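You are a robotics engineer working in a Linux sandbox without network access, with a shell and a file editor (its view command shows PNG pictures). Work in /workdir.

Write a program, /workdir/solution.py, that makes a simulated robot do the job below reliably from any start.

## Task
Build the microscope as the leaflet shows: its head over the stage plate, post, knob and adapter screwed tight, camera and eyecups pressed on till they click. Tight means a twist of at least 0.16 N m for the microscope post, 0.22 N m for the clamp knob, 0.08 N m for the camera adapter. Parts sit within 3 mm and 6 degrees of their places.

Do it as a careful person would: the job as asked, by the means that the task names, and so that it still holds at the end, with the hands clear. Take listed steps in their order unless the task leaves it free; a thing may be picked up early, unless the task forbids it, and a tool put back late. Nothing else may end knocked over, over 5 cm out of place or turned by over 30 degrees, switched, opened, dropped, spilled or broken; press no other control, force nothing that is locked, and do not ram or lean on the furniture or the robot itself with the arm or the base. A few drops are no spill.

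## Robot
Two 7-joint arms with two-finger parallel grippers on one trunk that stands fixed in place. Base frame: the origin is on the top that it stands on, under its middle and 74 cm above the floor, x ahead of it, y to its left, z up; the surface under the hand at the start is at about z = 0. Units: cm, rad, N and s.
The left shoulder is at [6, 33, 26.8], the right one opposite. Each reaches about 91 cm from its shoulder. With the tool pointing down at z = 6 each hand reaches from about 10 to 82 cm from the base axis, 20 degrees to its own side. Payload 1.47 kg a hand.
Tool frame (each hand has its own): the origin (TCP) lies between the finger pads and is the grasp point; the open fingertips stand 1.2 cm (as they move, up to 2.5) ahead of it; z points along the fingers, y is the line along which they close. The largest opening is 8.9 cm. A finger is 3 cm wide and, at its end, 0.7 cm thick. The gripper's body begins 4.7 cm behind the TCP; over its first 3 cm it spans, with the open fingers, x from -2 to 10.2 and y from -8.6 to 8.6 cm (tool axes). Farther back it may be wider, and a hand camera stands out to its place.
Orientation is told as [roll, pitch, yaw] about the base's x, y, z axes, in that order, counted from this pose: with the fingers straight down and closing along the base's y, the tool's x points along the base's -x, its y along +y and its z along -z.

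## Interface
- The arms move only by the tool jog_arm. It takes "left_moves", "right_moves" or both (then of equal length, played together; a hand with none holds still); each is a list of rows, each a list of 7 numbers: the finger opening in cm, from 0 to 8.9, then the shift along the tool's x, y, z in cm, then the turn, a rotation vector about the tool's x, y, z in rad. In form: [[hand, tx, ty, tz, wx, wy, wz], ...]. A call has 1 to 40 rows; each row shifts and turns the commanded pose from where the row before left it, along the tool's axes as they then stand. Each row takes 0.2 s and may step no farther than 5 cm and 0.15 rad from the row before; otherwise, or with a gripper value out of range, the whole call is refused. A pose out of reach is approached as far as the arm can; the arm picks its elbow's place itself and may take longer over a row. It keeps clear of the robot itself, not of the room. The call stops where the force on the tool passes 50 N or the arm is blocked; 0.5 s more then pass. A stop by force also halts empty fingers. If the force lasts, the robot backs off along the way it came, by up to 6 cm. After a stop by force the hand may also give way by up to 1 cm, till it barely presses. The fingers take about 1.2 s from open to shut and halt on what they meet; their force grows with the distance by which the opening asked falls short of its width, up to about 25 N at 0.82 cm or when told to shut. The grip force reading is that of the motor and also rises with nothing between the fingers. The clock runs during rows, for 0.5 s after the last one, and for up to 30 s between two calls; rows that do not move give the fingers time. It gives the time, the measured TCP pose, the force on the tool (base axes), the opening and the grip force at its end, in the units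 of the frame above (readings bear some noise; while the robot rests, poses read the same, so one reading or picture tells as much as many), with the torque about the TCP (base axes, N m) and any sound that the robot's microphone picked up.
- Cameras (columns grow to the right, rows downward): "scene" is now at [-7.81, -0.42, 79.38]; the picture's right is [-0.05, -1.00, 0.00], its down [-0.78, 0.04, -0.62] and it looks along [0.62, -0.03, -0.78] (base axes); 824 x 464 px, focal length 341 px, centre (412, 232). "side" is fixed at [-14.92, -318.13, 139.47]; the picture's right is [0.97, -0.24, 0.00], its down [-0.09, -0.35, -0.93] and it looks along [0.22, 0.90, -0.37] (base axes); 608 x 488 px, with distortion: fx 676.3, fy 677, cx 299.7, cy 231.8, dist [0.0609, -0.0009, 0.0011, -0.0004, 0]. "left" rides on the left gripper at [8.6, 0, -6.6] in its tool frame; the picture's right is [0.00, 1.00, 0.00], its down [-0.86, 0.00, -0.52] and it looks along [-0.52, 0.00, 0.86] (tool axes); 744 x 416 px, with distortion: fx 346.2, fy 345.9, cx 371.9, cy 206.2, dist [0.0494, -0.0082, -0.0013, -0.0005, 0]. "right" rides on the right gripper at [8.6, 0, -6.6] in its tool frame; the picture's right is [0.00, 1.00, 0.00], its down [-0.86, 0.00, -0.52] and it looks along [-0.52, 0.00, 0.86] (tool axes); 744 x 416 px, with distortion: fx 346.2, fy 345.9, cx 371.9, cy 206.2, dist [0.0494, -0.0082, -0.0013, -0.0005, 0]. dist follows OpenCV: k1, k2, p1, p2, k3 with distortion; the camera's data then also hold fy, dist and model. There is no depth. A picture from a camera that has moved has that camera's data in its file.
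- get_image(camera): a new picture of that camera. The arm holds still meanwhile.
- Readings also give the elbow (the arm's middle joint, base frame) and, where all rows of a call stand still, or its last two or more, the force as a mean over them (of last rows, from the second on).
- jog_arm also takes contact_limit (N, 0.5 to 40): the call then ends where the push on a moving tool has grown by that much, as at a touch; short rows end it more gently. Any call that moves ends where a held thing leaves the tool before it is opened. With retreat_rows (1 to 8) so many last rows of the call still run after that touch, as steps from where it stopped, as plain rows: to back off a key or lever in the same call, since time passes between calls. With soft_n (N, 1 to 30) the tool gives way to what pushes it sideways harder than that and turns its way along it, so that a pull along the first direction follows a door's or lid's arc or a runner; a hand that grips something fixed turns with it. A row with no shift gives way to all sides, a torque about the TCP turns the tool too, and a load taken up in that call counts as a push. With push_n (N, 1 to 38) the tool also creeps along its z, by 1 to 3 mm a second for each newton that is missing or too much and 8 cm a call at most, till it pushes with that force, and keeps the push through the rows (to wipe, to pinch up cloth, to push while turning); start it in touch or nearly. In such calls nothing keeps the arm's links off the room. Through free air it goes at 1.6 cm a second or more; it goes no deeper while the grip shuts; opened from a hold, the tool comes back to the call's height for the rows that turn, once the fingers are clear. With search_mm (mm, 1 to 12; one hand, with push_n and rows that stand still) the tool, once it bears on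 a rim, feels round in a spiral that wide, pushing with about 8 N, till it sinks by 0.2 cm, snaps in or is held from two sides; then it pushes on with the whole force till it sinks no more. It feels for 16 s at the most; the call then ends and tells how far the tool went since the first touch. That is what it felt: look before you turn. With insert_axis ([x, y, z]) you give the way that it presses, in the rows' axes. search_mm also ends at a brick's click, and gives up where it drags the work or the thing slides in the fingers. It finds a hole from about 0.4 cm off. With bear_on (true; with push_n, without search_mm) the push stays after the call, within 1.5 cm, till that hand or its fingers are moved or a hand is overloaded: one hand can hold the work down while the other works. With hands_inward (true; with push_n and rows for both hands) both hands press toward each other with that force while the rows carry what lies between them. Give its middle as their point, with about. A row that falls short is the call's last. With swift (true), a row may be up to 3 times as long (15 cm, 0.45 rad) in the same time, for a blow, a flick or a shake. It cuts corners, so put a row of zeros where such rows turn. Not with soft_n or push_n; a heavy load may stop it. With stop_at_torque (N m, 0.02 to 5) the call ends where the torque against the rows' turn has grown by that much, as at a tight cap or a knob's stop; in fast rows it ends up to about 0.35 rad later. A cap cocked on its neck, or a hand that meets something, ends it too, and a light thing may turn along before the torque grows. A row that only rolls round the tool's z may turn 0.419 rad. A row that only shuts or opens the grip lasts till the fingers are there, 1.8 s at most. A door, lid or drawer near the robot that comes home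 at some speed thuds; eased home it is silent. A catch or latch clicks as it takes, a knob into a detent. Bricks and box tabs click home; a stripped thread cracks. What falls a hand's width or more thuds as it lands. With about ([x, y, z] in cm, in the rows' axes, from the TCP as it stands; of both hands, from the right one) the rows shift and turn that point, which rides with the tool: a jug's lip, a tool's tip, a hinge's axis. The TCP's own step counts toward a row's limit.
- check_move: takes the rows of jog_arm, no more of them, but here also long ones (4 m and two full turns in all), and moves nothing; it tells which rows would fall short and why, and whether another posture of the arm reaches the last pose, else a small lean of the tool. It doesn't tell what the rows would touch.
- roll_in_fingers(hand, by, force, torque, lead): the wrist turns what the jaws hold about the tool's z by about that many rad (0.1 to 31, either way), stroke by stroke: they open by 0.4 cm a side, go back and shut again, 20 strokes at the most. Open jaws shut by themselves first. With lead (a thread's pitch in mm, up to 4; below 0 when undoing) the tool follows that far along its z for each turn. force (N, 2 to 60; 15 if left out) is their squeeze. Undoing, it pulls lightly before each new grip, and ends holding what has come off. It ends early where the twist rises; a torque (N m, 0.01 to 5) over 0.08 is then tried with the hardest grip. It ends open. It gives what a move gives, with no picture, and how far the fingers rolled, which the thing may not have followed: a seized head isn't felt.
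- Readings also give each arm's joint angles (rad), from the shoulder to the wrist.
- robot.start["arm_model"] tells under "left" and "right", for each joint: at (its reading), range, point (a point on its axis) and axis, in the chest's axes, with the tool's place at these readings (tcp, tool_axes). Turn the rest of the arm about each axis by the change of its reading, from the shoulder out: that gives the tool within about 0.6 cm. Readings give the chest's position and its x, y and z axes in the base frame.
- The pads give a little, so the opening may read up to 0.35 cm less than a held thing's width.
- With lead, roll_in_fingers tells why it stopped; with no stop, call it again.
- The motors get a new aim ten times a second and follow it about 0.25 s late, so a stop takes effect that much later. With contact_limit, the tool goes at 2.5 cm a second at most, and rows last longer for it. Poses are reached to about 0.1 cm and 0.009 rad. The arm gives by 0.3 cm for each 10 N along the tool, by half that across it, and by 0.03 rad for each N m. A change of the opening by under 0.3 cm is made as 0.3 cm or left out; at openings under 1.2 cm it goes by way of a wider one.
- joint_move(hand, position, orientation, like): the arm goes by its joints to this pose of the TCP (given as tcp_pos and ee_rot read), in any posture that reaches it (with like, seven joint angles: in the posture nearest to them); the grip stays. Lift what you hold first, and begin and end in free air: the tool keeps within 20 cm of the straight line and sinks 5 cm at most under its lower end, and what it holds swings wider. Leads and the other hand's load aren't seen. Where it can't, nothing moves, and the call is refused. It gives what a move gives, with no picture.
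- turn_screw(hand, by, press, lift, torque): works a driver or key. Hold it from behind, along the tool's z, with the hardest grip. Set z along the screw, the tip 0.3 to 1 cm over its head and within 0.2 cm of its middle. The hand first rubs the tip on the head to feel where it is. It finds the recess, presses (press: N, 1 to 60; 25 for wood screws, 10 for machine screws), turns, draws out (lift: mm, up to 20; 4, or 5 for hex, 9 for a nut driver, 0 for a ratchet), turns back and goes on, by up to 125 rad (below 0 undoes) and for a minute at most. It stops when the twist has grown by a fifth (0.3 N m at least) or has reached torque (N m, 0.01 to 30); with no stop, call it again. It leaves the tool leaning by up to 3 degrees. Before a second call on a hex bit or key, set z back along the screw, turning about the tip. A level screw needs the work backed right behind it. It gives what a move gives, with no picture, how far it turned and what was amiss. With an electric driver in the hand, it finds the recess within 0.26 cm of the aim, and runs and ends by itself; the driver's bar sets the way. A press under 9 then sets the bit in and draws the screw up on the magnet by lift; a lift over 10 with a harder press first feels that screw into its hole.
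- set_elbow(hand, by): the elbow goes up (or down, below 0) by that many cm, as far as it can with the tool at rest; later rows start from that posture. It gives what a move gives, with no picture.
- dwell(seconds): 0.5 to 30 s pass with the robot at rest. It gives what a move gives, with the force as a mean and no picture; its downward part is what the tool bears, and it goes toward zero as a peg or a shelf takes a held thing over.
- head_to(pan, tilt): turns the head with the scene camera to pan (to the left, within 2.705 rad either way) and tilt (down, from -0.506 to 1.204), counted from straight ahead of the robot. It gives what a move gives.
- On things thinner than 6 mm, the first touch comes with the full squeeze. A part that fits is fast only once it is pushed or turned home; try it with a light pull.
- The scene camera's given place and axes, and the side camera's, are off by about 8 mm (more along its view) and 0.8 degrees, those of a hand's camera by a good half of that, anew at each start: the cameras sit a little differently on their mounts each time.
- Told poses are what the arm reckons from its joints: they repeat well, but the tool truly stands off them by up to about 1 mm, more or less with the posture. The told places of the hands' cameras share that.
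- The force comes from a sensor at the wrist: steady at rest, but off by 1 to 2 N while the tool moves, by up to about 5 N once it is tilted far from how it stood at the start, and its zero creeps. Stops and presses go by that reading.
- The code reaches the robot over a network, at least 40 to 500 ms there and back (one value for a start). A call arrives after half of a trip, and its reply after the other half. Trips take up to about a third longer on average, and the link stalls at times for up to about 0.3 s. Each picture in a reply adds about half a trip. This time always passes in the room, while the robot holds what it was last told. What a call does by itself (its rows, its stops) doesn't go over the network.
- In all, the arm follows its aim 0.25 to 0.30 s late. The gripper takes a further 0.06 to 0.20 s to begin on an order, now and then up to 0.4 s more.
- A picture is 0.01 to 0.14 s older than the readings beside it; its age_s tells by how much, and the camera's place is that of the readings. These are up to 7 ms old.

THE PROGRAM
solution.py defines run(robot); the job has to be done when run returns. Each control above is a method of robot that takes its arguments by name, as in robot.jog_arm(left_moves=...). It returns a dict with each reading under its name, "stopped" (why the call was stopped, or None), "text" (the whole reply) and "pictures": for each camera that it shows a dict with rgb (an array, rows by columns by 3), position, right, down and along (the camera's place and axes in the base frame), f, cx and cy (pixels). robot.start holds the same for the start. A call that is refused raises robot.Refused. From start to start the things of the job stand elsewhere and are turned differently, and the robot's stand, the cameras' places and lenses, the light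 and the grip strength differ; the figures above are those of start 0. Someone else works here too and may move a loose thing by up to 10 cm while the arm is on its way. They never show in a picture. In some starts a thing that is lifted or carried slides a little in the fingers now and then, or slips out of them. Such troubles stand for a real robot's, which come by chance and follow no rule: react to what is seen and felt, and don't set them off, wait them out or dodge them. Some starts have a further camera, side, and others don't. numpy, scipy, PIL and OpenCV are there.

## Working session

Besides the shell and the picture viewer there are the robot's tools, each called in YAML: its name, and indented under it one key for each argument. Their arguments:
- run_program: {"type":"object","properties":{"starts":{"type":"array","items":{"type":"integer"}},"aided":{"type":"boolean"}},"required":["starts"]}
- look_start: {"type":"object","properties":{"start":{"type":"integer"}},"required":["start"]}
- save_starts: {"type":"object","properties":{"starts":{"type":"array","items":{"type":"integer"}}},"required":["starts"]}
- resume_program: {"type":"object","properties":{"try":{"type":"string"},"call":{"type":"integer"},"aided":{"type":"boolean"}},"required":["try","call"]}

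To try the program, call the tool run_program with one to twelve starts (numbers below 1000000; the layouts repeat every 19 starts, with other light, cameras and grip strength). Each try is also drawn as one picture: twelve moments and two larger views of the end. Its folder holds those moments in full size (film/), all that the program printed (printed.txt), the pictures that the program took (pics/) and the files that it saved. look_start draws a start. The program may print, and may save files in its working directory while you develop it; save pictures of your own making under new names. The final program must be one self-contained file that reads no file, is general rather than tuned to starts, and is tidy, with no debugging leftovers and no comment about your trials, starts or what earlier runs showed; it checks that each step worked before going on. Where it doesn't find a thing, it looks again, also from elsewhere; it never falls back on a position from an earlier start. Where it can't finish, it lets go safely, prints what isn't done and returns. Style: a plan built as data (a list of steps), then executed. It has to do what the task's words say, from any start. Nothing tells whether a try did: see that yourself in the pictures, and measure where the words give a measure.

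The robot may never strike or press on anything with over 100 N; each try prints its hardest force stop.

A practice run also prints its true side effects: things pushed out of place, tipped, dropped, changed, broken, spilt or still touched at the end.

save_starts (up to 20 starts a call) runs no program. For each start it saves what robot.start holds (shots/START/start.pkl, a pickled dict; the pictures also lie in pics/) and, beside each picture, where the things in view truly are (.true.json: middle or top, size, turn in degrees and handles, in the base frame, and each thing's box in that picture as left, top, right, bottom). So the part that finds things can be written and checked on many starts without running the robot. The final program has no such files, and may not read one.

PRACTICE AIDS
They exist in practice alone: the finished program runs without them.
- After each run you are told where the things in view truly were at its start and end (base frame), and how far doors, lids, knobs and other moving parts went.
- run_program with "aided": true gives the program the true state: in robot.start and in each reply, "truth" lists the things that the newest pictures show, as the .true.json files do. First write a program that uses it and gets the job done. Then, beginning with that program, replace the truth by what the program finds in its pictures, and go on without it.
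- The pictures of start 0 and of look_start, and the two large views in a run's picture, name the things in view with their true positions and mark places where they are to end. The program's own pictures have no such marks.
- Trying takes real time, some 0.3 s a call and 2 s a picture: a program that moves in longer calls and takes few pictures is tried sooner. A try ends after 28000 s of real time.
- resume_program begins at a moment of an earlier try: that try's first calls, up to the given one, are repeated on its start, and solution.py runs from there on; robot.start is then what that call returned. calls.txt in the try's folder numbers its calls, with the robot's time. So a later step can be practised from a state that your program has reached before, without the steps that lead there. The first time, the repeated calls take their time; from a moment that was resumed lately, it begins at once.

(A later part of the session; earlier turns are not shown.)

```bash
cd /workdir && cat src/h_plan.py src/j_job.py
```

```text
# ---------------------------------------------------------------- the plan


@dataclass(frozen=True, eq=False)
class Step:
    """A part goes to the pose `seat` in the frame of its host, the last `depth` cm of the way along its own axis.

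    It is set in, screwed tight or pressed till it clicks; a thread or a catch first stops it `catch` cm short.
    """
    name: str
    kind: str
    host: str
    seat: np.ndarray
    depth: float
    join: str = 'set'
    catch: float = 0.0
    pitch: float = 0.0
    torque: float = 0.0


@dataclass(frozen=True, eq=False)
class Swing:
    """A built part is swung about its upright axis until its point `mark` is over the base's middle line.

    It is led by one of the `handles`; the screw of the step `clamp` is slackened meanwhile.
    """
    name: str
    part: str
    mark: tuple
    handles: tuple
    clamp: Step = None


SIDES = (('left', 1), ('right', -1))
CLAMP = Step('clamp knob', 'knob', 'post', pose((0, 0, 17.0)), 1.05, 'screw', 0.75, 0.125, 0.22)
PLAN = [
    Step('stage plate', 'stage plate', 'base', pose((STAGE_X, 0, BASE_TOP)), 0.3),
    *(Step(f'{side} lamp', 'lamp', 'base', pose((STAGE_X, s * SOCKET_Y, BASE_TOP), spin(-s * Z * PI / 2)), 1.4)
      for side, s in SIDES),
    Step('post', 'post', 'base', pose((STUD_X, 0, BASE_TOP)), 1.15, 'screw', 0.45, 0.15, 0.16),
    Step('sleeve', 'sleeve', 'post', pose(), 18.05),
    Step('focus arm', 'focus arm', 'post', pose((0, 0, 11.0)), 7.05),
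    CLAMP,
    Swing('focus arm over the stage', 'focus arm', (8.42, 0, 0), ('focus arm',), CLAMP),
    Step('head', 'head', 'focus arm', pose((8.42, 0, -2.2)), 4.0),
    Step('camera adapter', 'adapter', 'head', pose((0, 0, 8.8)), 0.8, 'screw', 0.25, 0.125, 0.08),
    Step('camera', 'camera', 'camera adapter', pose((0, 0, 3.0)), 0.78, 'click', 0.2),
    *(Step(f'{side} eyepiece', 'eyepiece', 'head', BRIDGE @ pose((0, s * TUBE_Y, TUBE_END - 1.8)), 1.8)
      for side, s in SIDES),
    Swing('head straight', 'head', (9.2, 0, 13.2), ('left eyepiece', 'right eyepiece')),
    *(Step(f'{side} eyecup', 'eyecup', f'{side} eyepiece', pose((0, 0, 4.37)), 0.63, 'click', 0.22) for side, s in SIDES),
    Swing('head straight at the end', 'head', (9.2, 0, 13.2), ('left eyecup', 'right eyecup')),
]
# ---------------------------------------------------------------- doing the job

EXTRA_TORQUE = 0.1
OFF_LINE = 0.14
TIGHT = 'rose to the torque asked for'


class Job:
    """Carries the parts and joins them."""

    def __init__(self, robot):
        readings = dict(robot.start)
        self.hands = [Hand(robot, side, readings) for side in ('left', 'right')]
        self.bench = Bench(self.hands)
        self.lookout = Lookout(self.bench)

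    # ---- carrying

    def come_near(self, hand, thing, T, grip, width, lead):
        """Takes a hand to where its straight way to a part's pose T begins; returns the variant of T that it chose."""
        poses = alike(thing.kind, T)
        [result] = access(self.bench, [hand], poses @ grip, width, lead, [thing])
        joints = result.shut_joints if hand.load else result.open_joints
        cost = result.cost + 0.1 * np.abs(joints - hand.joints).sum(1)
        for index in np.argsort(cost)[:4]:
            if np.isfinite(cost[index]):
                hand.loose_opening = result.opening[index]
                if not hand.load:
                    hand.set_opening(hand.loose_opening)
                if self.bench.travel(hand, joints[index]):
                    return poses[index]
        raise NoWay(f'the {hand.side} hand finds no way with the {thing.kind}')

    def grasp(self, hand, thing, grip, views):
        """Grips a part that the views show, unless it has been moved meanwhile."""
        wary = len(thing.failed) < 3
        thing.T = self.come_near(hand, thing, thing.T, grip.T, grip.width, way_out(thing))
        view = hand.look()
        if wary and self.lookout.is_gone(thing, view):
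            raise Trouble(f'the {thing.kind} is not where it was')
        self.lookout.refit(thing, [view, view, *views[-1:]])
        tool = thing.T @ grip.T
        if not hand.move(backed(tool, 3.5), stride=1.0, contact_limit=6):
            hand.move(tool, stride=0.5, contact_limit=6)
        miss = (inverse(tool) @ hand.T)[:3, 3]
        note('descent', (hand.readings['stopped'] or '')[:20], miss, hand.reading('wrist_force'))
        if np.linalg.norm(miss) < 0.5 and not (wary and self.lookout.is_gone(thing, hand.look())):
            hand.set_opening(0)
            note('width', hand.width, grip.width, hand.reading('wrist_force'), hand.reading('gripper_force'))
            if -0.6 - GIVE.get(thing.kind, 0) < hand.width - grip.width < 0.6:
                hand.load, hand.grip = thing, grip.held @ pose(miss * (1, 0, 1))
                hand.load_width, hand.least_width = grip.width, hand.width - 0.6 - GIVE.get(thing.kind, 0) * bool(thing.sunk)
                return
        self.back_off(hand)
        raise Trouble(f'the fingers missed the {thing.kind}')

    def lift(self, hand):
        """Lifts the gripped part clear; tells whether it came."""
        stopped = hand.move(shifted(hand.T, way_out(hand.load)), stride=0.8, contact_limit=12)
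        note('lifted', stopped, hand.width, hand.reading('wrist_force'))
        if not stopped:
            hand.load.sunk = hand.load.rolled = 0.0
        return not stopped

    def back_off(self, hand):
        hand.set_opening(hand.loose_opening)
        hand.move(backed(hand.T, APPROACH), stride=1.2)

    def release(self, hand, sunk=0.0):
        thing, hand.load = hand.load, None
        thing.T, thing.sunk = hand.T @ inverse(hand.grip), sunk
        self.back_off(hand)

    def put_down(self, hand, T):
        thing = hand.load
        T = self.come_near(hand, thing, T, hand.grip, hand.load_width, LIFT * Z)
        if thing.kind not in GIVE:
            self.lookout.refit_load(hand, hand.look())
        if not hand.move(shifted(T, 0.6 * Z) @ hand.grip, stride=1.0, contact_limit=4):
            hand.move(shifted(T, -0.3 * Z) @ hand.grip, stride=0.1, contact_limit=2.5)
        hand.press(-Z, 1.5)
        note('put down', (hand.T @ inverse(hand.grip) - T)[:3, 3], hand.reading('wrist_force'))
        self.release(hand)
        thing.T = T

    def set_aside(self, hand):
        """Puts the held part down at the handiest free place."""
        bench, thing = self.bench, hand.load
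        poses, cramped = free_poses(bench, thing, 30)
        costs = grip_costs(bench, thing.kind, poses, LIFT * Z, [Grip(hand.grip, hand.load_width, 0)], [thing])
        for T in poses[np.argsort(costs[0, self.hands.index(hand)] + cramped)[:8]]:
            with suppress(NoWay):
                return self.put_down(hand, T)
        raise NoWay(f'there is no place for the {thing.kind}')

    # ---- joining

    def lower(self, hand, step, goal):
        """Lets the held part down along the axis of its seat until it bears; tells whether it has gone in."""
        axis = goal[:3, 2]

        def height():
            return (inverse(goal) @ hand.T @ inverse(hand.grip))[2, 3] - step.catch

        near = np.clip((step.depth - step.catch) / 2, 0.25, 0.45)
        hand.move(shifted(goal, axis * (step.depth + 0.4)) @ hand.grip, stride=0.5, contact_limit=4)
        rep('above', hand, goal)
        for _ in range(2):
            deep = shifted(hand.T, -axis * (height() + step.catch))
            hand.move(deep, stride=0.2 if step.depth < 5 else 0.5, contact_limit=4, soft_n=1.5)
            hand.press(-axis, 3)
            rep('press', hand, goal)
            if height() < near:
                return height() > -1.0
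            before = height()
            sank = 'sank' in (hand.press(-axis, 8, search_mm=4) or '') or height() < before - 0.5
            rep('search', hand, goal)
            if 'snap' in hand.sounds or height() < near + 0.4 * sank:
                return True
            if not sank:
                break
        return False

    def roll(self, hand, step, thing, by):
        """Turns a part on its thread; tells whether it has come tight."""
        torque = (step.torque + EXTRA_TORQUE) * (1 if by > 0 else 2)
        reply = hand.call('roll_in_fingers', hand=hand.side, by=by, force=25, torque=torque,
                          lead=math.copysign(10 * step.pitch, by))
        thing.rolled += reply.get('fingers rolled', 0)
        note('roll', by, thing.rolled, reply['stopped'], hand.sounds)
        return TIGHT in (reply['stopped'] or '')

    def screw(self, hand, step, thing):
        """Turns a part until it is tight, and tells whether it is; one that binds too early is undone again."""
        due = 2 * PI * step.catch / step.pitch
        tight = any(self.roll(hand, step, thing, 31) for _ in range(3 + int(due / 15)))
        if tight and thing.rolled < 0.75 * due:
            self.roll(hand, step, thing, -min(31, abs(thing.rolled) + 2))
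            return False
        return tight

    def click(self, hand, axis):
        """Presses the part harder and harder until it is heard to click; tells whether it did."""
        for force in (10, 14, 17, 20, 24, 30):
            if 'snap' in hand.sounds or 'click' in hand.sounds:
                break
            hand.press(-axis, force, 5)
            note('push', force, hand.reading('wrist_force'), hand.sounds)
        return 'snap' in hand.sounds or 'click' in hand.sounds

    def fasten(self, hand, step):
        """Makes the part in the seat fast as the step asks, and lets go of it."""
        fast = (self.screw(hand, step, hand.load) if step.join == 'screw' else
                self.click(hand, self.bench.seat_of(step)[:3, 2]) if step.join == 'click' else True)
        self.release(hand, step.depth)
        if not fast:
            raise Trouble(f'the {step.name} has not come fast')

    def insert(self, hand, step, T):
        """Brings the held part over the pose T in its seat and lets it down into it."""
        bench, thing, lead = self.bench, hand.load, T[:3, 2] * (step.depth + 1.5)
        variant = inverse(bench.seat_of(step)) @ self.come_near(hand, thing, T, hand.grip, hand.load_width, lead)
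        checkpoint(self, step.name + ' hover')
        for _ in range(2):
            view = hand.look()
            self.lookout.refit_load(hand, view)
            if step.join == 'screw' and (angle_between(hand.grip[:3, 2], -Z) > 0.08 or np.linalg.norm(hand.grip[:2, 3]) > 0.22):
                raise Trouble(f'the {step.name} is held askew')
            goal = self.lookout.sight_seat(step, view, Thing(thing.kind, view.tool @ inverse(hand.grip))) @ variant
            hand.sounds = ''
            if self.lower(hand, step, goal):
                return
            rise = (shifted(goal, lead) @ hand.grip - hand.T)[:3, 3] @ goal[:3, 2]
            if hand.move(shifted(hand.T, rise * goal[:3, 2]), stride=0.5, contact_limit=12):
                return
        raise Trouble(f'the {step.name} does not go in')

    # ---- a whole step

    def recover(self, hand):
        """Frees a hand after a trouble: it sets its part aside, or looks for it if it has lost it."""
        thing = hand.load
        if thing is None:
            return
        hand.load = None
        hand.jog(hand.still(6))
        if hand.width > 0.3:
            hand.load, hand.least_width = thing, 0.3
            self.set_aside(hand)
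        else:
            thing.T = hand.T @ inverse(hand.grip)
            hand.move(shifted(hand.T, 4 * Z), stride=1.0, contact_limit=8)
            hand.set_opening(WIDE_OPEN)
            self.lookout.find_again(thing, hand)

    def carry(self, step, leg, views):
        """Takes a part along one leg of its way."""
        hand, thing = leg.hand, leg.thing
        self.bench.give_way_to(hand)
        self.grasp(hand, thing, leg.grip, views)
        hand.sounds = ''
        if not self.lift(hand):
            if not (leg.in_seat and thing.sunk):
                self.release(hand, thing.sunk)
                raise Trouble(f'the {thing.kind} does not come free')
        elif leg.in_seat:
            self.insert(hand, step, leg.T)
        else:
            return self.put_down(hand, leg.T)
        self.fasten(hand, step)

    def bring(self, step):
        """Brings a part into its seat, leg by leg, and makes it fast there; returns the last leg."""
        bench, examined, reason = self.bench, {}, 'it needs too many new grips'
        things = bench.loose(step.kind)
        for _ in range(30):
            try:
                for hand in self.hands:
                    self.recover(hand)
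                things = [thing for thing in things if thing.sunk] or things
                goal = bench.seat_of(step)
                leg = next_leg(bench, things, goal, goal[:3, 2] * (step.depth + 1.5), step.join == 'screw')
                note('leg', leg.thing.kind, leg.cost, *((leg.hand.side, GRIPS[leg.thing.kind].index(leg.grip), leg.T[:3, 3], leg.in_seat) if leg.hand else ()))
                if leg.cost == np.inf:
                    unsure = [thing for thing in things if all(thing is not seen for _, seen in examined)]
                    if not unsure:
                        reason = 'the fingers find no way to it'
                        break
                    leg = Leg(np.inf, unsure[0], min(self.hands, key=lambda h: -h.outward * unsure[0].T[1, 3]))
                if (leg.hand, leg.thing) not in examined:
                    examined[leg.hand, leg.thing] = self.lookout.examine(leg.hand, leg.thing)
                    continue
                views, examined = examined[leg.hand, leg.thing], {}
                leg.thing.failed.append((leg.hand, leg.grip))
                self.carry(step, leg, views)
                leg.thing.failed.pop()
                if leg.T is goal:
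                    return leg
                things = [leg.thing] if leg.thing in things and leg.cost > 0 else things
            except Trouble as trouble:
                note('TROUBLE', trouble, self.hands[0].readings['stopped'], [hand.sounds for hand in self.hands])
                examined, reason = {}, str(trouble)
        raise Trouble(reason)

    def confirm(self, step, hand, thing):
        """Looks at a part that has been let go in its seat; if it sits right, it joins the microscope."""
        bench = self.bench
        views = self.lookout.look_twice(hand, thing)
        self.lookout.refit_microscope(views, thing.middle())
        strength, shift, turn = self.lookout.seat_error(step, thing, views)
        if strength < SEEN:
            return False
        thing.T = bench.seat_of(step)
        if step.join == 'set':
            thing.T = thing.T @ pose(shift, spin(turn))
            if np.linalg.norm(shift) > 0.28 or abs(turn[2]) > 0.07 or np.linalg.norm(turn) > 0.09:
                return False
        thing.built, bench.built[step.name] = True, thing
        return True

    def install(self, step):
        for _ in range(4):
            leg = self.bring(step)
            if self.confirm(step, leg.hand, leg.thing):
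                return
            note('TROUBLE not seated')
        raise Trouble('it does not sit right')

    # ---- setting built parts straight

    @contextmanager
    def holding(self, things, axial=False):
        """Has the handiest hand hold one of some built parts, and let go of it afterwards."""
        for attempts_left in reversed(range(5)):
            leg = leg_to_hold(self.bench, things, axial)
            if leg.cost == np.inf:
                raise NoWay(f'the fingers find no way to the {leg.thing.kind}')
            hand, thing, place = leg.hand, leg.thing, leg.thing.T
            note('hold', thing.kind, leg.cost, hand.side, GRIPS[thing.kind].index(leg.grip))
            try:
                self.bench.give_way_to(hand)
                self.grasp(hand, thing, leg.grip, [])
                break
            except Trouble as trouble:
                note('TROUBLE', trouble)
                thing.failed.append((hand, leg.grip))
                if not attempts_left:
                    raise
            finally:
                thing.T, hand.load = place, None
        try:
            yield hand
        finally:
            self.back_off(hand)

    @contextmanager
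    def slackened(self, step):
        """Undoes the screw of a step a little, if there is one, and tightens it again afterwards."""
        screws = [self.bench.built[step.name]] if step else []
        for thing in screws:
            with self.holding(screws, axial=True) as hand:
                self.roll(hand, step, thing, -1.0)
        try:
            yield
        finally:
            for thing in screws:
                with self.holding(screws, axial=True) as hand:
                    if not self.screw(hand, step, thing):
                        raise Trouble(f'the {step.name} has not come fast again')

    def straighten(self, step):
        bench, part = self.bench, self.bench.built[step.part]
        for attempts_left in reversed(range(4)):
            offset = apply(inverse(bench.built['base'].T) @ part.T, step.mark)[1]
            note('offset', step.name, offset)
            if abs(offset) < OFF_LINE * (1 if attempts_left else 2):
                return
            if attempts_left:
                swing_by = part.T @ turned(-Z * offset / step.mark[0]) @ inverse(part.T)
                with self.slackened(step.clamp), self.holding([bench.built[name] for name in step.handles]) as hand:
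                    hand.move(swing_by @ hand.T, stride=0.1, contact_limit=8)
                    note('swung', hand.readings['stopped'], hand.reading('wrist_force'))
                    for thing in bench.riders(step.part):
                        thing.T = swing_by @ thing.T
                bench.give_way_to(hand)
                self.lookout.refit_microscope(self.lookout.look_twice(hand, part), part.middle())
        raise Trouble(f'the {step.part} does not come straight')

    def finish(self):
        """Lets go of what is still held, and takes both hands clear."""
        for hand in self.hands:
            try:
                if hand.load:
                    self.set_aside(hand)
            except Trouble:
                if hand.load:
                    hand.load = None
                    hand.move(shifted(hand.T, -hand.T[2, 3] * Z), stride=0.5, contact_limit=3)
                    self.back_off(hand)
        for hand in self.hands:
            self.bench.park(hand)


def run(robot):
    job, undone = Job(robot), list(PLAN)
    try:
        job.lookout.survey(robot.start['pictures']['scene'])
        for step in PLAN:
            checkpoint(job, step.name)
            try:
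                job.install(step) if isinstance(step, Step) else job.straighten(step)
                undone.remove(step)
            except Trouble as trouble:
                print(f'{step.name}: {trouble}.')
                if isinstance(step, Step):
                    break
    except Trouble as trouble:
        print(f'Stopped: {trouble}.')
    try:
        job.finish()
    except Trouble as trouble:
        print(f'The hands are not clear: {trouble}.')
    print(f'Not done: {", ".join(step.name for step in undone)}.' if undone else 'The microscope is built.')
```

```bash
cd /workdir && cat src/i_lookout.py
```

```text
# ---------------------------------------------------------------- looking

SEEKING_ORDER = ('head', 'focus arm', 'sleeve', 'post', 'camera', 'knob', 'stage plate', 'eyepiece', 'eyepiece',
                 'adapter', 'lamp', 'lamp', 'eyecup', 'eyecup')
SEEN, WELL_SEEN = 0.2, 0.32
# How far a built part, with all on it, may have moved since it was seen: along and about its own axes.
PLAY = {'base': (0.3, 0.3, 0.08, 0.005, 0.005, 0.03), 'focus arm': (0.06, 0.06, 0.04, 0.012, 0.012, 0.04),
        'head': (0.08, 0.08, 0.04, 0.012, 0.012, 0.08)}
# Each station of a sweep: x and y of its target on the mat, and the camera's distance, heading and dip.
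FIRST_SWEEP = ((0, 24, 38, PI / 2, 1.3), (-12, 24, 36, PI, 1.2), (0, 26, 38, -PI / 2, 1.3), (10, 22, 34, 0, 1.15))
SECOND_SWEEP = ((-18, 8, 34, PI, 1.3), (-12, 32, 28, 2.4, 1.2), (8, 36, 28, 0.8, 1.2), (12, 10, 28, 0, 1.3))


class Lookout:
    """Takes the hand cameras to where they see well, and keeps the bench's poses up to date."""

    def __init__(self, bench):
        self.bench = bench

    def look_along(self, hand, target, distance, heading, dip):
        """A view from about the given direction, or None."""
        changes = [(turn, -rise) for turn in (0, 0.3, -0.3, 0.6, -0.6) for rise in (0, 0.1, 0.2)]
        tools = [vantage(target, distance, heading + turn, dip + sink) for turn, sink in changes]
        index = self.bench.go_to_any(hand, tools, np.abs(changes) @ (6, 10))
        return None if index is None else hand.look()

    def look_at(self, hand, thing, earlier=(), distance=18.0):
        """A view of a thing from a free side, unlike the sides that the `earlier` eyes see it from."""
        middle, others = thing.middle(), self.bench.solids([thing])
        points = apply(thing.T, hull_points(thing.kind)[::9])
        distance += 0.5 * np.linalg.norm(np.ptp(points, axis=0))
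        tools = [vantage(middle, distance + farther, heading, dip) for farther in (0, 7)
                 for heading in np.arange(12) * PI / 6 for dip in (0.6, 0.8, 1.0, 1.25)]
        costs = []
        for tool in tools:
            eye = (tool @ CAMERA_MOUNT)[:3, 3]
            hidden = first_hit(others, eye, unit(points - eye))[0] < np.linalg.norm(points - eye, axis=1) - 0.5
            alike_view = sum(ramp(angle_between(eye - middle, other - middle), 0.9, 0.2) for other in earlier)
            costs.append(8 * hidden.mean() + 4 * alike_view + 0.2 * np.linalg.norm(eye - middle))
        if self.bench.go_to_any(hand, tools, np.array(costs)) is None:
            raise NoWay(f'the {hand.side} hand finds no view of the {thing.kind}')
        return hand.look()

    def look_twice(self, hand, thing):
        first = self.look_at(hand, thing)
        return [first, self.look_at(hand, thing, [first.eye])]

    def sweep(self, hand, stations=FIRST_SWEEP):
        """Views of the hand's half of the bench."""
        side, mat = hand.outward, self.bench.one('mat').T
        views = [self.look_along(hand, apply(mat, (x, side * y + 2, 0)), distance, side * heading, dip)
                 for x, y, distance, heading, dip in stations]
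        return [view for view in views if view]

    def sweep_all(self, first, stations):
        views = []
        for hand in (first, self.bench.other(first)):
            self.bench.give_way_to(hand)
            views += self.sweep(hand, stations)
        return views

    def assume_base(self, base):
        """Lays the bench out around the base, with wide berths for all that is not yet seen."""
        bench = self.bench
        base = pose((*base[:2, 3], MAT_TOP), spin(Z * yaw_of(base)))
        mat = shifted(base, -Z * MAT_TOP)
        bench.set_room(pose(mat[:3, 3]))
        bench.built['base'] = Thing('base', base, True)
        bench.things = [Thing('mat', mat), bench.built['base']]
        bench.unseen = [block('white', (-27, 24), (-42, 48), (0, 13), T=pose(mat[:3, 3])),
                        *(s.moved(pose((x, y, 0))) for x in (17.5, mat[0, 3] - 25) for y in (-6, 6) for s in MODELS['leaflet'])]

    def seek_base_from_above(self, picture):
        scene = View(picture)
        scene.set_white(white_of([scene]))
        self.assume_base(pose(seek_base([scene], (25, -45), (80, 45), 0.5)[1][:3, 3]))

    def calibrate_on_base(self, hand):
        """Views of the base on which the hand's camera has been calibrated."""
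        bench = self.bench
        for distance in (28, 34, 25):
            bench.give_way_to(hand)
            base = bench.one('base').T
            headings = (-hand.outward * PI / 2, PI, hand.outward * PI / 2)
            views = [view for heading in headings if (view := self.look_along(hand, apply(base, 1.3 * Z), distance, heading, 1.3))]
            base, strength = calibrate(hand, views, base) if len(views) > 1 else (base, 0.0)
            note('calibrated', hand.side, len(views), base[:2, 3], yaw_of(base), strength)
            if strength > 0.4:
                self.assume_base(base)
                return views
            hand.mount = np.eye(4)
            bench.park(hand)
            self.seek_base_from_above(hand.call('get_image', camera='scene')['pictures']['scene'])
        raise Trouble('the base is not to be seen')

    def find_things(self, views):
        """The things that the views show, and whether all of them are seen well enough."""
        bench, mat = self.bench, self.bench.one('mat').T
        chart = Chart(views, mat[:2, 3] + (-30, -42), mat[:2, 3] + (25, 50), 0.25, bench.ground)
        found = [find_leaflet(views, mat)]
        known = [bench.one('base'), Thing('fixtures', mat), Thing('leaflet', found[0][1])]
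        for kind in SEEKING_ORDER:
            found.append(seek_part(bench, chart, kind, usual_rests(kind), known))
            if found[-1][0] < SEEN:
                found[-1] = seek_part(bench, chart, kind, all_rests(kind), known)
            known.append(Thing(kind, found[-1][1]))
            note('found', kind, known[-1].T[:3, 3], found[-1][0])
        return known[1:], min(strength for strength, _ in found) >= SEEN

    def survey(self, picture):
        """Finds the base, calibrates both hand cameras on it, and finds the leaflet and the parts."""
        bench, views = self.bench, []
        self.seek_base_from_above(picture)
        for hand in sorted(bench.hands, key=lambda hand: abs(hand.T[1, 3] - bench.one('base').T[1, 3])):
            views += self.calibrate_on_base(hand)
            views += self.sweep(hand)
        things, sure = self.find_things(views)
        if not sure:
            things, _ = self.find_things(views + self.sweep_all(hand, SECOND_SWEEP))
        bench.things, bench.unseen = bench.things + things, []

    def refit(self, thing, views):
        """Corrects a part's pose by close views; returns how well it is seen."""
        others = self.bench.solids([thing])
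        if thing.sunk:
            freedom = freedom_on_ground(thing.kind, thing.T, 0.3, *((0.08, 0.005, 0.005) if thing.built else (0.5, 0.1, 0.1)))
            T, strength = fit(views, MODELS[thing.kind], thing.T, freedom, others, (8, 4, 2))
        else:
            T, strength = fit_on_ground(self.bench, views, thing.kind, thing.T, others, (8, 4, 2), 0.4)
        note('refit', thing.kind, (T - thing.T)[:3, 3], 'up', T[2, :3], strength)
        if strength >= SEEN:
            thing.T = T
        return strength

    def is_gone(self, thing, view):
        """Whether a view that should show a part shows that it is no longer in its place."""
        others = self.bench.solids([thing])
        if hidden_share(view, thing, others) > 0.6:
            return False
        shifts = thing.T[:3, :3].T @ swing(Z, thing.middle() - view.eye) * (0.3, 0.3, 0.03)
        T, strength = fit([view], MODELS[thing.kind], thing.T, np.vstack([shifts, np.zeros((3, 3))]), others)
        note('there', thing.kind, (T - thing.T)[:3, 3], strength)
        return strength < 0.15 or gap(T, thing.T)[0] > 0.45

    def seek_near(self, thing, views, reach, rests, middle=None):
        """How well a part is seen at its likeliest place within `reach` of where it was, and its pose there."""
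        bench, middle = self.bench, thing.middle()[:2] if middle is None else middle
        known = [other for other in bench.things if other is not thing and other.kind != 'mat']
        strength, T = seek_part(bench, Chart(views, middle - reach, middle + reach, 0.25, bench.ground), thing.kind, rests, known, 6)
        note('seek', thing.kind, None if T is None else T[:3, 2:].T, strength)
        return strength, T

    def find_again(self, thing, hand):
        """Looks for a part that has moved or fallen: first around where it was, then over the whole bench."""
        bench, rests = self.bench, all_rests(thing.kind)
        target = np.r_[thing.middle()[:2], 1.0]
        thing.T, thing.sunk = pose(target * (1, 1, 0)) @ rests[0], 0.0
        bench.unseen = [block('white', (-14, 14), (-14, 14), (0, 12), T=pose(target))]
        try:
            bench.give_way_to(hand)
            views = [view for heading in (PI, hand.outward * PI / 2, -hand.outward * PI / 2)
                     if (view := self.look_along(hand, target, 34, heading, 1.25))]
            strength, T = self.seek_near(thing, views, 17, rests) if views else (0.0, None)
            for stations, enough in ((FIRST_SWEEP, WELL_SEEN), (SECOND_SWEEP, SEEN)):
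                if strength < enough:
                    views += self.sweep_all(hand, stations)
                    strength, T = self.seek_near(thing, views, 48, rests, bench.one('mat').T[:2, 3])
        finally:
            bench.unseen = []
        if strength < SEEN:
            raise Trouble(f'the {thing.kind} is not to be found')
        thing.T = T

    def examine(self, hand, thing):
        """Finds a loose part's exact pose from two close views, and returns them."""
        for _ in range(2):
            self.bench.give_way_to(hand)
            views = self.look_twice(hand, thing)
            strength = self.refit(thing, views)
            if strength < 0.45 and not thing.sunk:
                other_strength, T = self.seek_near(thing, views, 13, all_rests(thing.kind))
                if other_strength > max(strength + 0.05, SEEN):
                    thing.T = T
                    strength = self.refit(thing, views)
            if strength >= SEEN:
                return views
            self.find_again(thing, hand)
        raise Trouble(f'the {thing.kind} is not seen clearly')

    def refit_microscope(self, views, place):
        """Corrects the poses of all that is built, as they show around a place; the base and two joints have play."""
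        bench = self.bench
        names = [name for name in PLAY if name in bench.built]
        groups, play = [bench.riders(name) for name in names], np.array([PLAY[name] for name in names])
        groups = [[thing for thing in group if thing not in upper] for group, upper in zip(groups, [*groups[1:], []])]
        frames = [pose(place), *(group[0].T for group in groups[1:])]
        bodies = [([s.moved(inverse(frame)) for thing in group for s in thing.solids()], bench.solids(group))
                  for frame, group in zip(frames, groups)]

        def poses(values):
            chain, move = [], np.eye(4)
            for frame, change in zip(frames, values.reshape(-1, 6) * play):
                chain.append(move @ nudged(frame, change))
                move = chain[-1] @ inverse(frame)
            return chain

        values, strength = fit_linked(views, bodies, poses, play.size, (14, 8, 4, 2))
        note('microscope', values.reshape(-1, 6) * play * (1, 1, 1, 57.3, 57.3, 57.3), strength)
        if strength >= SEEN:
            found = poses(values)
            level = pose(found[0][:3, 3], spin(Z * yaw_of(found[0]))) @ inverse(found[0])
            for group, frame, T in zip(groups, frames, found):
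                for thing in group:
                    thing.T = level @ T @ inverse(frame) @ thing.T

    def sight_seat(self, step, view, held):
        """The pose of a seat as one close view shows it: by the built solids around its mouth, then by its host alone."""
        bench, seat = self.bench, self.bench.seat_of(step)
        T = mouth = pose(apply(seat, step.depth * Z))
        for things, slack in ((list(bench.built.values()), 0.3), ([bench.built[step.host]], 0.1)):
            solids = [s.moved(inverse(mouth)) for thing in things for s in thing.solids() if s.distance(mouth[:3, 3]) < 10]
            others, freedom = [*bench.solids(things), *held.solids()], np.diag([slack, slack, 0.08, 0, 0, 0])[:, :3]
            found, strength = fit([view], solids, T, freedom, others, (8, 4, 2) if slack > 0.1 else (3, 2))
            if strength < WELL_SEEN and slack > 0.1:
                found, strength = max((fit([view], solids, shifted(T, 0.5 * np.array(by)), freedom, others, (8, 4, 2))
                                       for by in (0 * X, X, -X, Y, -Y)), key=lambda f: f[1])
            note('sight', (found - mouth)[:3, 3], strength)
            T = found if strength >= SEEN else T
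        return T @ inverse(mouth) @ seat

    def refit_load(self, hand, view):
        """Corrects how the held part sits between the fingers, where it may have slid or tipped.

        One view tells distance poorly, so a small change along the line of sight is not believed.
        """
        thing, grip = hand.load, hand.grip
        at, axes = grip[:3, 3], grip[:3, :3].T
        shifts = [np.r_[axis * size, 0, 0, 0] for axis, size in zip(axes, (0.3, 0.05, 0.3))]
        turns = [np.r_[np.cross(at, axis), axis] * size for axis, size in zip(axes, (0.01, 0.06, 0.01))]
        was, freedom = view.tool @ inverse(grip), np.transpose(shifts + turns)
        T, strength = fit([view], MODELS[thing.kind], was, freedom, (), (4, 3, 2))
        slides = [np.eye(4), *(change for s in (-1, 1) for change in (pose(s * 0.7 * X), pose(s * 0.7 * Z), turned(s * 0.15 * Y)))]
        fits = [fit([view], MODELS[thing.kind], view.tool @ slide @ inverse(grip), freedom, (), (12, 6, 3, 2)) for slide in slides]
        note('load fits', strength, np.array([f[1] for f in fits]))
        T, strength = max([(T, strength), *(f for f in fits if f[1] > max(strength + 0.1, WELL_SEEN))], key=lambda f: f[1])
        moved, sight = apply(T, at) - apply(was, at), unit(apply(was, at) - view.eye)
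        T = shifted(T, -sight * (moved @ sight) * ramp(np.linalg.norm(moved), 0.45, 0.25))
        note('load', thing.kind, (inverse(view.tool) @ T @ grip)[:3, 3], spin_vector((inverse(view.tool) @ T @ grip)[:3, :3]), 'sight', moved @ sight, strength)
        if strength >= SEEN:
            hand.grip = inverse(T) @ view.tool

    def seat_error(self, step, thing, views):
        """Fits a part at its seat; returns how well it is seen there, and its shift and turn from the seat."""
        bench = self.bench
        seat, others = bench.seat_of(step), bench.solids([thing])
        T, strength = fit(views, MODELS[thing.kind], seat, freedom_on_ground(thing.kind, seat, 0.3, 0.3, 0.05, 0.1), others)
        error = inverse(seat) @ T
        note('seated', step.name, error[:3, 3], spin_vector(error[:3, :3]) * 57.3, strength)
        return strength, error[:3, 3], spin_vector(error[:3, :3])
```

```bash
cd /workdir && cat src/d_arms.py src/e_bench.py
```

```text
# ---------------------------------------------------------------- arms and hands

CAMERA_MOUNT = pose((8.6, 0, -6.6), np.array([[0, 1, 0], [-0.8556, 0, -0.5176], [-0.5176, 0, 0.8556]]).T)
WIDE_OPEN = 8.9
ARM_ROOM = 1.0


class Trouble(Exception):
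    """A move or a check did not come out as it should."""


class NoWay(Trouble):
    """A hand can't get where it should."""


def fingertip(opening):
    """How far the fingertips stand ahead of the TCP; they swing on links 5.5 cm long."""
    return math.sqrt(5.5 ** 2 - (opening / 2 - 0.893) ** 2) - 3.0


def finger_solids(opening):
    """What the fingers hide from their own camera, in the tool's frame."""
    tip, half = fingertip(opening), opening / 2
    return [block('black', (-1.55, 1.55), sorted((s * (half - 0.03), s * (half + thick))), (tip - back, tip - front))
            for s in (-1, 1) for thick, front, back in ((0.75, -0.05, 1.3), (1.35, 1.2, 3.6), (3.0, 3.6, 7.0))]


def gripper_balls(opening):
    """Rows of x, y, z and radius that fill the gripper, in the tool's frame."""
    tip, half = fingertip(opening), opening / 2
    balls = [(9.1, 0, -7.9, 2.0), (6.6, 0, -10.1, 0.8), (5, 0, -11.2, 0.8), (0, 0, -6.7, 2.1), (0, 0, -17, 4.0)]
    for s in (-1, 1):
        balls += [(x, s * (half + 0.33), tip - back, 0.33)
                  for x in np.linspace(-1.2, 1.2, 5) for back in (0.3, 0.9, 1.5, 2.2, 2.9, 3.5)]
        balls += [(x, s * (half + 0.7), tip - back, 0.6) for x in (-0.8, 0, 0.8) for back in (1.8, 2.7, 3.6)]
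        balls += [(x, s * (half + 1.1), tip - back, 0.9) for x in (-0.7, 0.7) for back in (4.4, 5.8)]
        balls += [(0, s * (half + out), tip - back, 1.0) for out, back in ((2.1, 5.4), (3.1, 6.3), (4.2, 7.1))]
        balls += [(x, s * y, -5.4, 0.85) for x in (-1.2, 1.2) for y in (0.7, 2.3, 4.0)]
        balls += [(0, s * 3, -6.8, 2.2), (0, s * 2.2, -10, 3.1), (0, s * 1.5, -13.5, 3.8), (0, s * 4.2, -16.8, 1.3),
                  (-4.3, s * 0.9, -9.7, 2.3)]
    return np.array(balls)


@cache
def model_balls(kind):
    """Small balls on a model's rims and along its solids."""
    balls = []
    for s in MODELS[kind]:
        radius = min(0.4, s.half.min())
        if radius > 0.05:
            ring = s.outline(radius)[::3 if s.corner else 1]
            for z in np.linspace(-1, 1, 2 + int(s.half[2])) * (s.half[2] - radius):
                balls.append(np.c_[apply(s.T, np.c_[ring, np.full(len(ring), z)]), np.full(len(ring), radius)])
    return np.vstack(balls)


def carried(balls, poses):
    """The balls' middles for each of the poses."""
    return balls[:, :3] @ poses[:, :3, :3].transpose(0, 2, 1) + poses[:, None, :3, 3]


def clearance(solids, points, radii, enough=3.0):
    """For each row of balls, the smallest gap to any solid, or `enough` if that is less."""
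    gaps = np.full(len(points), enough)
    low, high = (points - radii[:, None]).min(1), (points + radii[:, None]).max(1)
    for solid in solids:
        middle, reach = solid.T[:3, 3], np.abs(solid.T[:3, :3]) @ solid.half
        rows = np.maximum(low - middle - reach, middle - reach - high).max(1) < np.maximum(gaps, 0)
        if rows.any():
            gaps[rows] = np.minimum(gaps[rows], (solid.distance(points[rows]) - radii).min(1))
    return gaps


class Arm:
    """The kinematics and the bulk of one arm."""

    def __init__(self, start, side):
        model = start['arm_model'][side]
        chest = pose(start['chest position'], np.array(start['chest axes']).T)
        self.at, self.limits = np.array(model['at']), np.array(model['range'])
        self.points, self.axes = apply(chest, model['point']), unit(np.array(model['axis']) @ chest[:3, :3].T)
        self.rest = chest @ pose(model['tcp'], np.array(model['tool_axes']).T)
        self.cross = np.array([np.cross(axis, np.eye(3)).T for axis in self.axes])
        P, A, down = self.points, self.axes, self.rest[:3, 2]
        upper, fore = unit(P[2] - P[1]), A[4] * np.sign(A[4] @ (P[4] - P[3]))
        shoulder_in, elbow_in, wrist_in = A[[1, 3, 5]] * (1 if side == 'right' else -1)
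        housing = [P[1] + 7.6 * shoulder_in + s * 1.9 * np.cross(A[1], upper) for s in (-1, 1)]
        runs = [(0, P[1] - 22 * Z, P[1], 6.3), (1, P[1] + 3 * shoulder_in, P[1], 5.8),
                *((1, edge - 2 * upper, edge + 12 * upper, 4.0) for edge in housing),
                (1, P[1] + 4 * shoulder_in + 12 * upper, P[1] + 12.5 * upper, 5.5), (2, P[1] + 15 * upper, P[1] + 22 * upper, 5.3),
                (2, P[3] + 2.5 * elbow_in, P[3] - 6 * elbow_in, 5.5), (3, P[4] - 33 * fore - 5 * elbow_in, P[4] - 26 * fore, 5.5),
                (3, P[4] - 26 * fore, P[4] - 14 * fore, 4.8), (4, P[4] - 13 * fore, P[4] - 6 * fore - 5.5 * wrist_in, 4.4),
                (4, P[4] - 6 * wrist_in, P[4] + wrist_in, 4.4), (5, P[4], P[6] - 9.7 * down, 4.5),
                (5, P[6] - 11 * down, P[6] - 4 * down, 4.3)]
        balls = [(link, *middle, radius) for link, a, b, radius in runs
                 for middle in np.linspace(a, b, 1 + math.ceil(1.3 * np.linalg.norm(b - a) / radius))]
        self.links, self.balls = np.array(balls)[:, 0].astype(int), np.array(balls)[:, 1:]

    def frames(self, joints):
        """How each link has moved from its pose at the start, for each row of joint angles."""
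        turn = (np.atleast_2d(joints) - self.at)[..., None, None]
        own = np.tile(np.eye(4), (len(turn), 7, 1, 1))
        own[..., :3, :3] += np.sin(turn) * self.cross + (1 - np.cos(turn)) * (self.cross @ self.cross)
        own[..., :3, 3] = self.points - np.einsum('nkij,kj->nki', own[..., :3, :3], self.points)
        for k in range(1, 7):
            own[:, k] = own[:, k - 1] @ own[:, k]
        return own

    def tools(self, joints):
        return self.frames(joints)[:, 6] @ self.rest

    def bulk(self, joints):
        frames = self.frames(joints)[:, self.links]
        return np.einsum('nmij,mj->nmi', frames[..., :3, :3], self.balls[:, :3]) + frames[..., :3, 3]

    def solve(self, tools, seeds=None):
        """Joint angles with the elbow up for each tool pose, and whether they reach it."""
        if seeds is None:
            wrist = tools[:, :3, 3] - 22 * tools[:, :3, 2] - self.points[1]
            joints = np.tile([0, 0.3, 0, 1.6, 0, 1.2, 0], (len(tools), 1))
            joints[:, 0] = np.arctan2(wrist[:, 1], wrist[:, 0]) * np.sign(self.axes[0, 2])
            now = self.tools(joints)[:, :3, :3]
            twist = now.transpose(0, 2, 1) @ tools[:, :3, :3]
            roll = np.arctan2(twist[:, 1, 0] - twist[:, 0, 1], twist[:, 0, 0] + twist[:, 1, 1])
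            joints[:, 6] = roll * np.sign(self.axes[6] @ self.rest[:3, 2])
        else:
            joints = np.array(np.broadcast_to(seeds, (len(tools), 7)))
        error, busy = np.zeros(len(tools)), np.arange(len(tools))
        for _ in range(30):
            frames = self.frames(joints[busy])
            now = frames[:, 6] @ self.rest
            axes = np.einsum('nkij,kj->nki', frames[..., :3, :3], self.axes)
            points = np.einsum('nkij,kj->nki', frames[..., :3, :3], self.points) + frames[..., :3, 3]
            jacobian = np.concatenate([np.cross(axes, now[:, None, :3, 3] - points) / 20, axes], 2)
            jacobian[:, 2] = 0
            miss = np.c_[(tools[busy, :3, 3] - now[:, :3, 3]) / 20,
                         spin_vector(tools[busy, :3, :3] @ now[:, :3, :3].transpose(0, 2, 1))]
            normal = jacobian.transpose(0, 2, 1) @ jacobian + 1e-3 * np.eye(6)
            step = (jacobian @ np.linalg.solve(normal, miss[..., None]))[..., 0]
            joints[busy] += step / np.maximum(1, np.abs(step).max(1, keepdims=True) / 0.5)
            joints[busy, 3] = np.clip(joints[busy, 3], 0.55, 2.9)
            error[busy] = np.linalg.norm(miss, axis=1)
            busy = busy[error[busy] > 2e-4]
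            if not len(busy):
                break
        if seeds is None:
            joints[:, [4, 6]] = wrapped(joints[:, [4, 6]])
        within = ((joints > self.limits[:, 0] + 0.08) & (joints < self.limits[:, 1] - 0.08)).all(1)
        return joints, within & (error < 2e-3)


class Hand:
    """One arm's gripper and camera. `readings` is shared by both hands and holds the robot's latest reply."""

    def __init__(self, robot, side, readings):
        self.robot, self.side, self.readings = robot, side, readings
        self.arm = Arm(robot.start, side)
        self.outward = 1 if side == 'left' else -1
        self.mount, self.white = np.eye(4), np.full(3, 180.0)
        self.correction = np.eye(4)
        self.opening, self.loose_opening = WIDE_OPEN, WIDE_OPEN
        self.load, self.grip, self.load_width, self.least_width = None, None, 0.0, 0.0
        self.sounds = ''

    def reading(self, name):
        return np.array(self.readings[f'{self.side}_{name}'], float)

    @property
    def joints(self):
        return self.reading('joint angles')

    @property
    def width(self):
        return float(np.clip(self.reading('grip_width'), 0, WIDE_OPEN))

    @property
    def told(self):
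        return pose(self.reading('tcp_pos'), Rotation.from_euler('xyz', self.reading('ee_rot')).as_matrix() @ TOOL_DOWN)

    @property
    def T(self):
        """The tool's pose in the frame that this hand's camera measures in."""
        return self.correction @ self.told

    def call(self, control, **arguments):
        try:
            reply = getattr(self.robot, control)(**arguments)
        except self.robot.Refused as refusal:
            raise NoWay(f'{control} was refused: {refusal}') from refusal
        self.readings.update(reply)
        self.sounds += str(reply.get('heard', ''))
        return reply

    def check_load(self):
        if self.load and self.width < self.least_width:
            raise Trouble(f'the {self.load.kind} has slipped')

    def look(self):
        picture = self.call('get_image', camera=self.side)['pictures'][self.side]
        view = View(picture, self.mount, self.white)
        view.tool = view.told @ inverse(CAMERA_MOUNT)
        view.screens = [s.moved(view.tool) for s in finger_solids(self.width)]
        self.correction = view.tool @ inverse(self.told)
        return view

    def rows(self, way, stride=2.5, here=None):
        """The rows of jog_arm that take the tool straight through the poses of `way`."""
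        rows, here = [], self.T if here is None else here
        for goal in way:
            distance, angle = gap(here, goal)
            count = max(1, math.ceil(max(distance / stride, angle / min(0.12, 0.1 * stride))))
            stops = [between(here, goal, k / count) for k in range(count + 1)]
            for a, b in zip(stops, stops[1:]):
                step = inverse(a) @ b
                rows.append([self.opening, *map(float, step[:3, 3]), *map(float, spin_vector(step[:3, :3]))])
            here = goal
        return rows

    def jog(self, rows, **options):
        """Plays rows; returns why they were stopped, or None."""
        for first in range(0, len(rows), 40):
            stopped = self.call('jog_arm', **{f'{self.side}_moves': rows[first:first + 40]}, **options)['stopped']
            self.check_load()
            if stopped:
                return stopped
        return None

    def move(self, *way, stride=2.5, **options):
        return self.jog(self.rows(way, stride), **options)

    def still(self, count=1):
        return [[self.opening, 0, 0, 0, 0, 0, 0]] * count

    def press(self, direction, force, rows=3, **options):
        """Creeps along a direction of the base frame until the tool pushes with the force."""
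        return self.jog(self.still(rows), push_n=force, insert_axis=(self.T[:3, :3].T @ direction).tolist(), **options)

    def set_opening(self, opening):
        if abs(opening - self.opening) > 0.05:
            self.opening = float(opening)
            self.jog(self.still())

    def swing_to(self, joints, splits=3):
        """Goes by the joints to a posture; a swing that is refused is made in two halves."""
        tool = self.arm.tools(joints)[0]
        angles = Rotation.from_matrix(tool[:3, :3] @ TOOL_DOWN).as_euler('xyz')
        self.correction = np.eye(4)
        try:
            stopped = self.call('joint_move', hand=self.side, position=tool[:3, 3].tolist(), orientation=angles.tolist(),
                                like=[float(q) for q in joints])['stopped']
        except NoWay:
            if not splits:
                raise
            for posture in ((self.joints + joints) / 2, joints):
                self.swing_to(posture, splits - 1)
            return
        self.check_load()
        if stopped:
            raise Trouble(stopped)

# ---------------------------------------------------------------- the bench and ways across it

WALL_FROM_MAT = 58.0
TRAVEL_ROOM, LEAST_ROOM = 2.0, 1.05
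SWIVEL = 0.6


class Bench:
    """What is known to stand on the bench and around it, and where the hands can go."""

    def __init__(self, hands):
        self.hands, self.things, self.room, self.unseen = hands, [], [], []
        self.built = {}

    def set_room(self, mat):
        """The bench top, the head camera's mast, and the wall with its switch box to the left of the mat."""
        self.room = [block('white', (-30, 120), (-120, 120), (-20, 0)), block('black', (-25, 1), (-5, 5), (0, 90)),
                     block('white', (-110, 100), (WALL_FROM_MAT, 90), (0, 120), T=mat),
                     block('white', (-27, 25), (WALL_FROM_MAT - 5, 90), (36, 70), T=mat)]

    def all(self, kind):
        return [thing for thing in self.things if thing.kind == kind]

    def one(self, kind):
        return self.all(kind)[0]

    def loose(self, kind=None):
        return [thing for thing in self.things if thing.kind in GRIPS and not thing.built and kind in (None, thing.kind)]

    def seat_of(self, step):
        return self.built[step.host].T @ step.seat

    def riders(self, name):
        """A built part and all that sits on it."""
        return [self.built[name], *(thing for step in PLAN if isinstance(step, Step) and step.host == name
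                                    and step.name in self.built for thing in self.riders(step.name))]

    def other(self, hand):
        return self.hands[self.hands[0] is hand]

    def solids(self, but=()):
        loads = [hand.load for hand in self.hands]
        return [s for thing in self.things if thing not in but and thing not in loads for s in thing.solids()]

    def ground(self, xy):
        """The height of what a small thing would rest on at xy: the bench, the mat or the base."""
        points, height = np.concatenate([xy, np.zeros_like(xy[..., :1])], -1), 0.0
        for kind, half, top in (('mat', MAT_HALF, MAT_TOP), ('base', (11, 8.5), MAT_TOP + BASE_TOP)):
            for thing in self.all(kind):
                height = np.where((np.abs(apply(inverse(thing.T), points)[..., :2]) < half).all(-1), top, height)
        return height

    def gripper_room(self, tools, opening, but=(), extra=()):
        balls = gripper_balls(opening)
        solids = [*self.solids(but), *extra, *self.room, *self.unseen]
        return clearance(solids, carried(balls, tools), balls[:, 3])

    def load_room(self, kind, poses, but=()):
        balls = model_balls(kind)
        return clearance([*self.solids(but), *self.room, *self.unseen], carried(balls, poses), balls[:, 3])

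    def arm_room(self, hand, joints):
        """How clear the links are of the room, of their own pedestal and of things, beyond a margin."""
        arm = hand.arm
        moving, bulk = arm.links > 0, arm.bulk(joints)
        room = clearance([*self.solids(), *self.room, *self.unseen], bulk[:, moving], arm.balls[moving, 3], 6.0)
        pedestal = rod('white', arm.points[1] * (1, 1, 0), arm.points[1] + 4 * Z, 9.0)
        balls = gripper_balls(WIDE_OPEN)
        own = clearance([pedestal], carried(balls, arm.tools(joints)), balls[:, 3], 6.0)
        return np.minimum(room, own) - ARM_ROOM

    def mutual_room(self, hand, joints):
        """How clear this arm is of the other one, beyond a margin."""
        other, balls = self.other(hand), gripper_balls(WIDE_OPEN)
        balls = np.vstack([balls[balls[:, 3] >= 1], [(0, y, 0, 2.5) for y in (-4, 0, 4)]])
        mine, theirs = (np.concatenate([h.arm.bulk(q), carried(balls, h.arm.tools(q))], 1)
                        for h, q in ((hand, joints), (other, other.joints)))
        radii = np.r_[hand.arm.balls[:, 3], balls[:, 3]]
        gaps = np.linalg.norm(mine[:, :, None] - theirs[0], axis=-1) - radii[:, None] - radii
        return gaps.min((1, 2)) - 3.0

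    def travel_room(self, hand, joints):
        """How clear the arm, the gripper and its load are of everything, in each posture."""
        tools = hand.arm.tools(joints)
        room = np.minimum(self.gripper_room(tools, hand.width), self.mutual_room(hand, joints))
        room = np.minimum(room, self.arm_room(hand, joints) + 1.0)
        if hand.load:
            room = np.minimum(room, self.load_room(hand.load.kind, tools @ inverse(hand.grip)))
        return room

    def route(self, hand, goal, room, gain):
        """Postures through which the joints can go straight to the posture `goal` with so much room.

        Where an end is tight, the room must grow by `gain` for each cm away from it.
        """
        start, arm = hand.joints, hand.arm
        ends = np.array([start, goal])
        tools = arm.tools(ends)
        lifts = [(0, 0, 8), (0, 0, 16), (-6, 0, 14), (-10, 0, 24), (0, 0, 26)]
        raised, reached = arm.solve(np.array([shifted(T, lift) for T in tools for lift in lifts]),
                                    np.repeat(ends, len(lifts), 0))
        high = [[share * start[0] + (1 - share) * goal[0], -0.1, 0, 1.7, 0, 1.5, roll]
                for share in (0, 0.5, 1) for roll in (start[6], goal[6])]
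        nodes = np.vstack([ends, raised[reached], high])
        end_room = np.minimum(self.travel_room(hand, ends) - 0.3, room)
        cost = np.linalg.norm((nodes[:, None] - nodes) * (1.5, 1.5, 1, 1.2, 0.6, 0.6, 0.3), axis=-1) + 0.3
        passed = set()

        def passable(i, j):
            count = 3 + int(np.abs((nodes[j] - nodes[i]) * (2, 2, 1, 1.5, 1, 1, 0.5)).sum() / 0.06)
            postures = np.linspace(nodes[i], nodes[j], count)
            away = np.linalg.norm(arm.tools(postures)[:, None, :3, 3] - tools[:, :3, 3], axis=-1)
            wanted = np.minimum((end_room + gain * np.maximum(away - 1, 0)).min(1), room)
            return (self.travel_room(hand, postures) >= wanted).all()

        while True:
            lengths, previous = shortest_path(np.where(np.isfinite(cost), cost, 0), indices=0, return_predecessors=True)
            if not np.isfinite(lengths[1]):
                return None
            path = [1]
            while path[0]:
                path.insert(0, previous[path[0]])
            for i, j in zip(path, path[1:]):
                if (i, j) not in passed and not passable(i, j):
                    cost[i, j] = cost[j, i] = np.inf
                    break
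                passed.add((i, j))
            else:
                return nodes[path]

    def travel(self, hand, goal):
        """Takes a hand to the posture `goal`; False, with no move, where there is no way."""
        routes = (self.route(hand, goal, *wish) for wish in ((TRAVEL_ROOM, 0.25), (TRAVEL_ROOM, 0.03), (LEAST_ROOM, 0.03)))
        route = next((route for route in routes if route is not None), None)
        if route is None:
            return False
        for a, b in zip(route, route[1:]):
            hops = math.ceil(np.abs((b - a) * (1, 1, 1, 1, 0.8, 0.8, 0.3)).max() / 0.9 - 0.02)
            for posture in np.linspace(a, b, hops + 1)[1:]:
                hand.swing_to(posture)
        return True

    def postures(self, hand, tools, seeds=None):
        """Joint angles for each tool pose and how awkward they are; inf where the arm can't take the pose.

        Without seeds, the elbow leans inward where that gives a cramped arm more room.
        """
        q, reached = hand.arm.solve(tools, seeds)
        room = self.arm_room(hand, q)
        cost = (ramp(room, 3, 0) + 2 * ramp(q[:, 3], 1.1, 0.55) + 3 * ramp(np.abs(q[:, 5]), 0.6, 0.15)
                + 2 * ramp(np.abs(q[:, [4, 6]]), 2.3, 3.0).sum(1) + 0.3 * np.abs(q[:, 4]) + 0.1 * np.abs(q[:, 6]))
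        cost = np.where(reached & (room > 0), cost, np.inf)
        cramped = np.flatnonzero(reached & (room < 1.0) & (q[:, 0] < 0.5))
        if seeds is None and len(cramped):
            leaning, other_cost = self.postures(hand, tools[cramped], q[cramped] + SWIVEL * np.array([1, 0, -1, 0, 0, 0, 0]))
            better = other_cost < cost[cramped]
            q[cramped[better]], cost[cramped[better]] = leaning[better], other_cost[better]
        return q, cost

    def go_to_any(self, hand, tools, costs=0.0):
        """Takes a hand to the handiest of several tool poses; returns its index, or None if none can be reached."""
        tools = np.asarray(tools)
        joints, cost = self.postures(hand, tools)
        room = self.travel_room(hand, joints)
        cost = cost + costs + 0.25 * np.abs(joints - hand.joints).sum(1) + 8 * ramp(room, TRAVEL_ROOM, LEAST_ROOM)
        cost[room < LEAST_ROOM] = np.inf
        for index in np.argsort(cost)[:6]:
            if np.isfinite(cost[index]) and self.travel(hand, joints[index]):
                return index
        return None

    def park(self, hand):
        """Takes a hand up and as far out to its own side as there is room."""
        side = min(42.0, self.one('mat').T[1, 3] + 38) if hand.outward > 0 else 50.0
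        places = np.array([(33, side, 42), (38, side - 4, 46), (30, side - 9, 48), (30, 29, 48), (30, 24, 48)])
        tools = [pose(place * (1, hand.outward, 1), spin(Z * yaw) @ TOOL_DOWN)
                 for place in places for yaw in np.arange(8) * PI / 4]
        if self.go_to_any(hand, tools, np.repeat([0, 2, 4, 6, 8], 8)) is None:
            raise NoWay(f'the {hand.side} hand finds no way aside')

    def give_way_to(self, hand):
        self.park(self.other(hand))


def vantage(target, distance, heading, dip):
    """The tool pose from which the hand's camera looks at a target along a heading, dipped below the level."""
    along = spin(Z * heading) @ spin(Y * dip) @ X
    right = spin(Z * heading) @ Y
    return pose(target - distance * along, np.c_[right, np.cross(along, right), along]) @ inverse(CAMERA_MOUNT)
```

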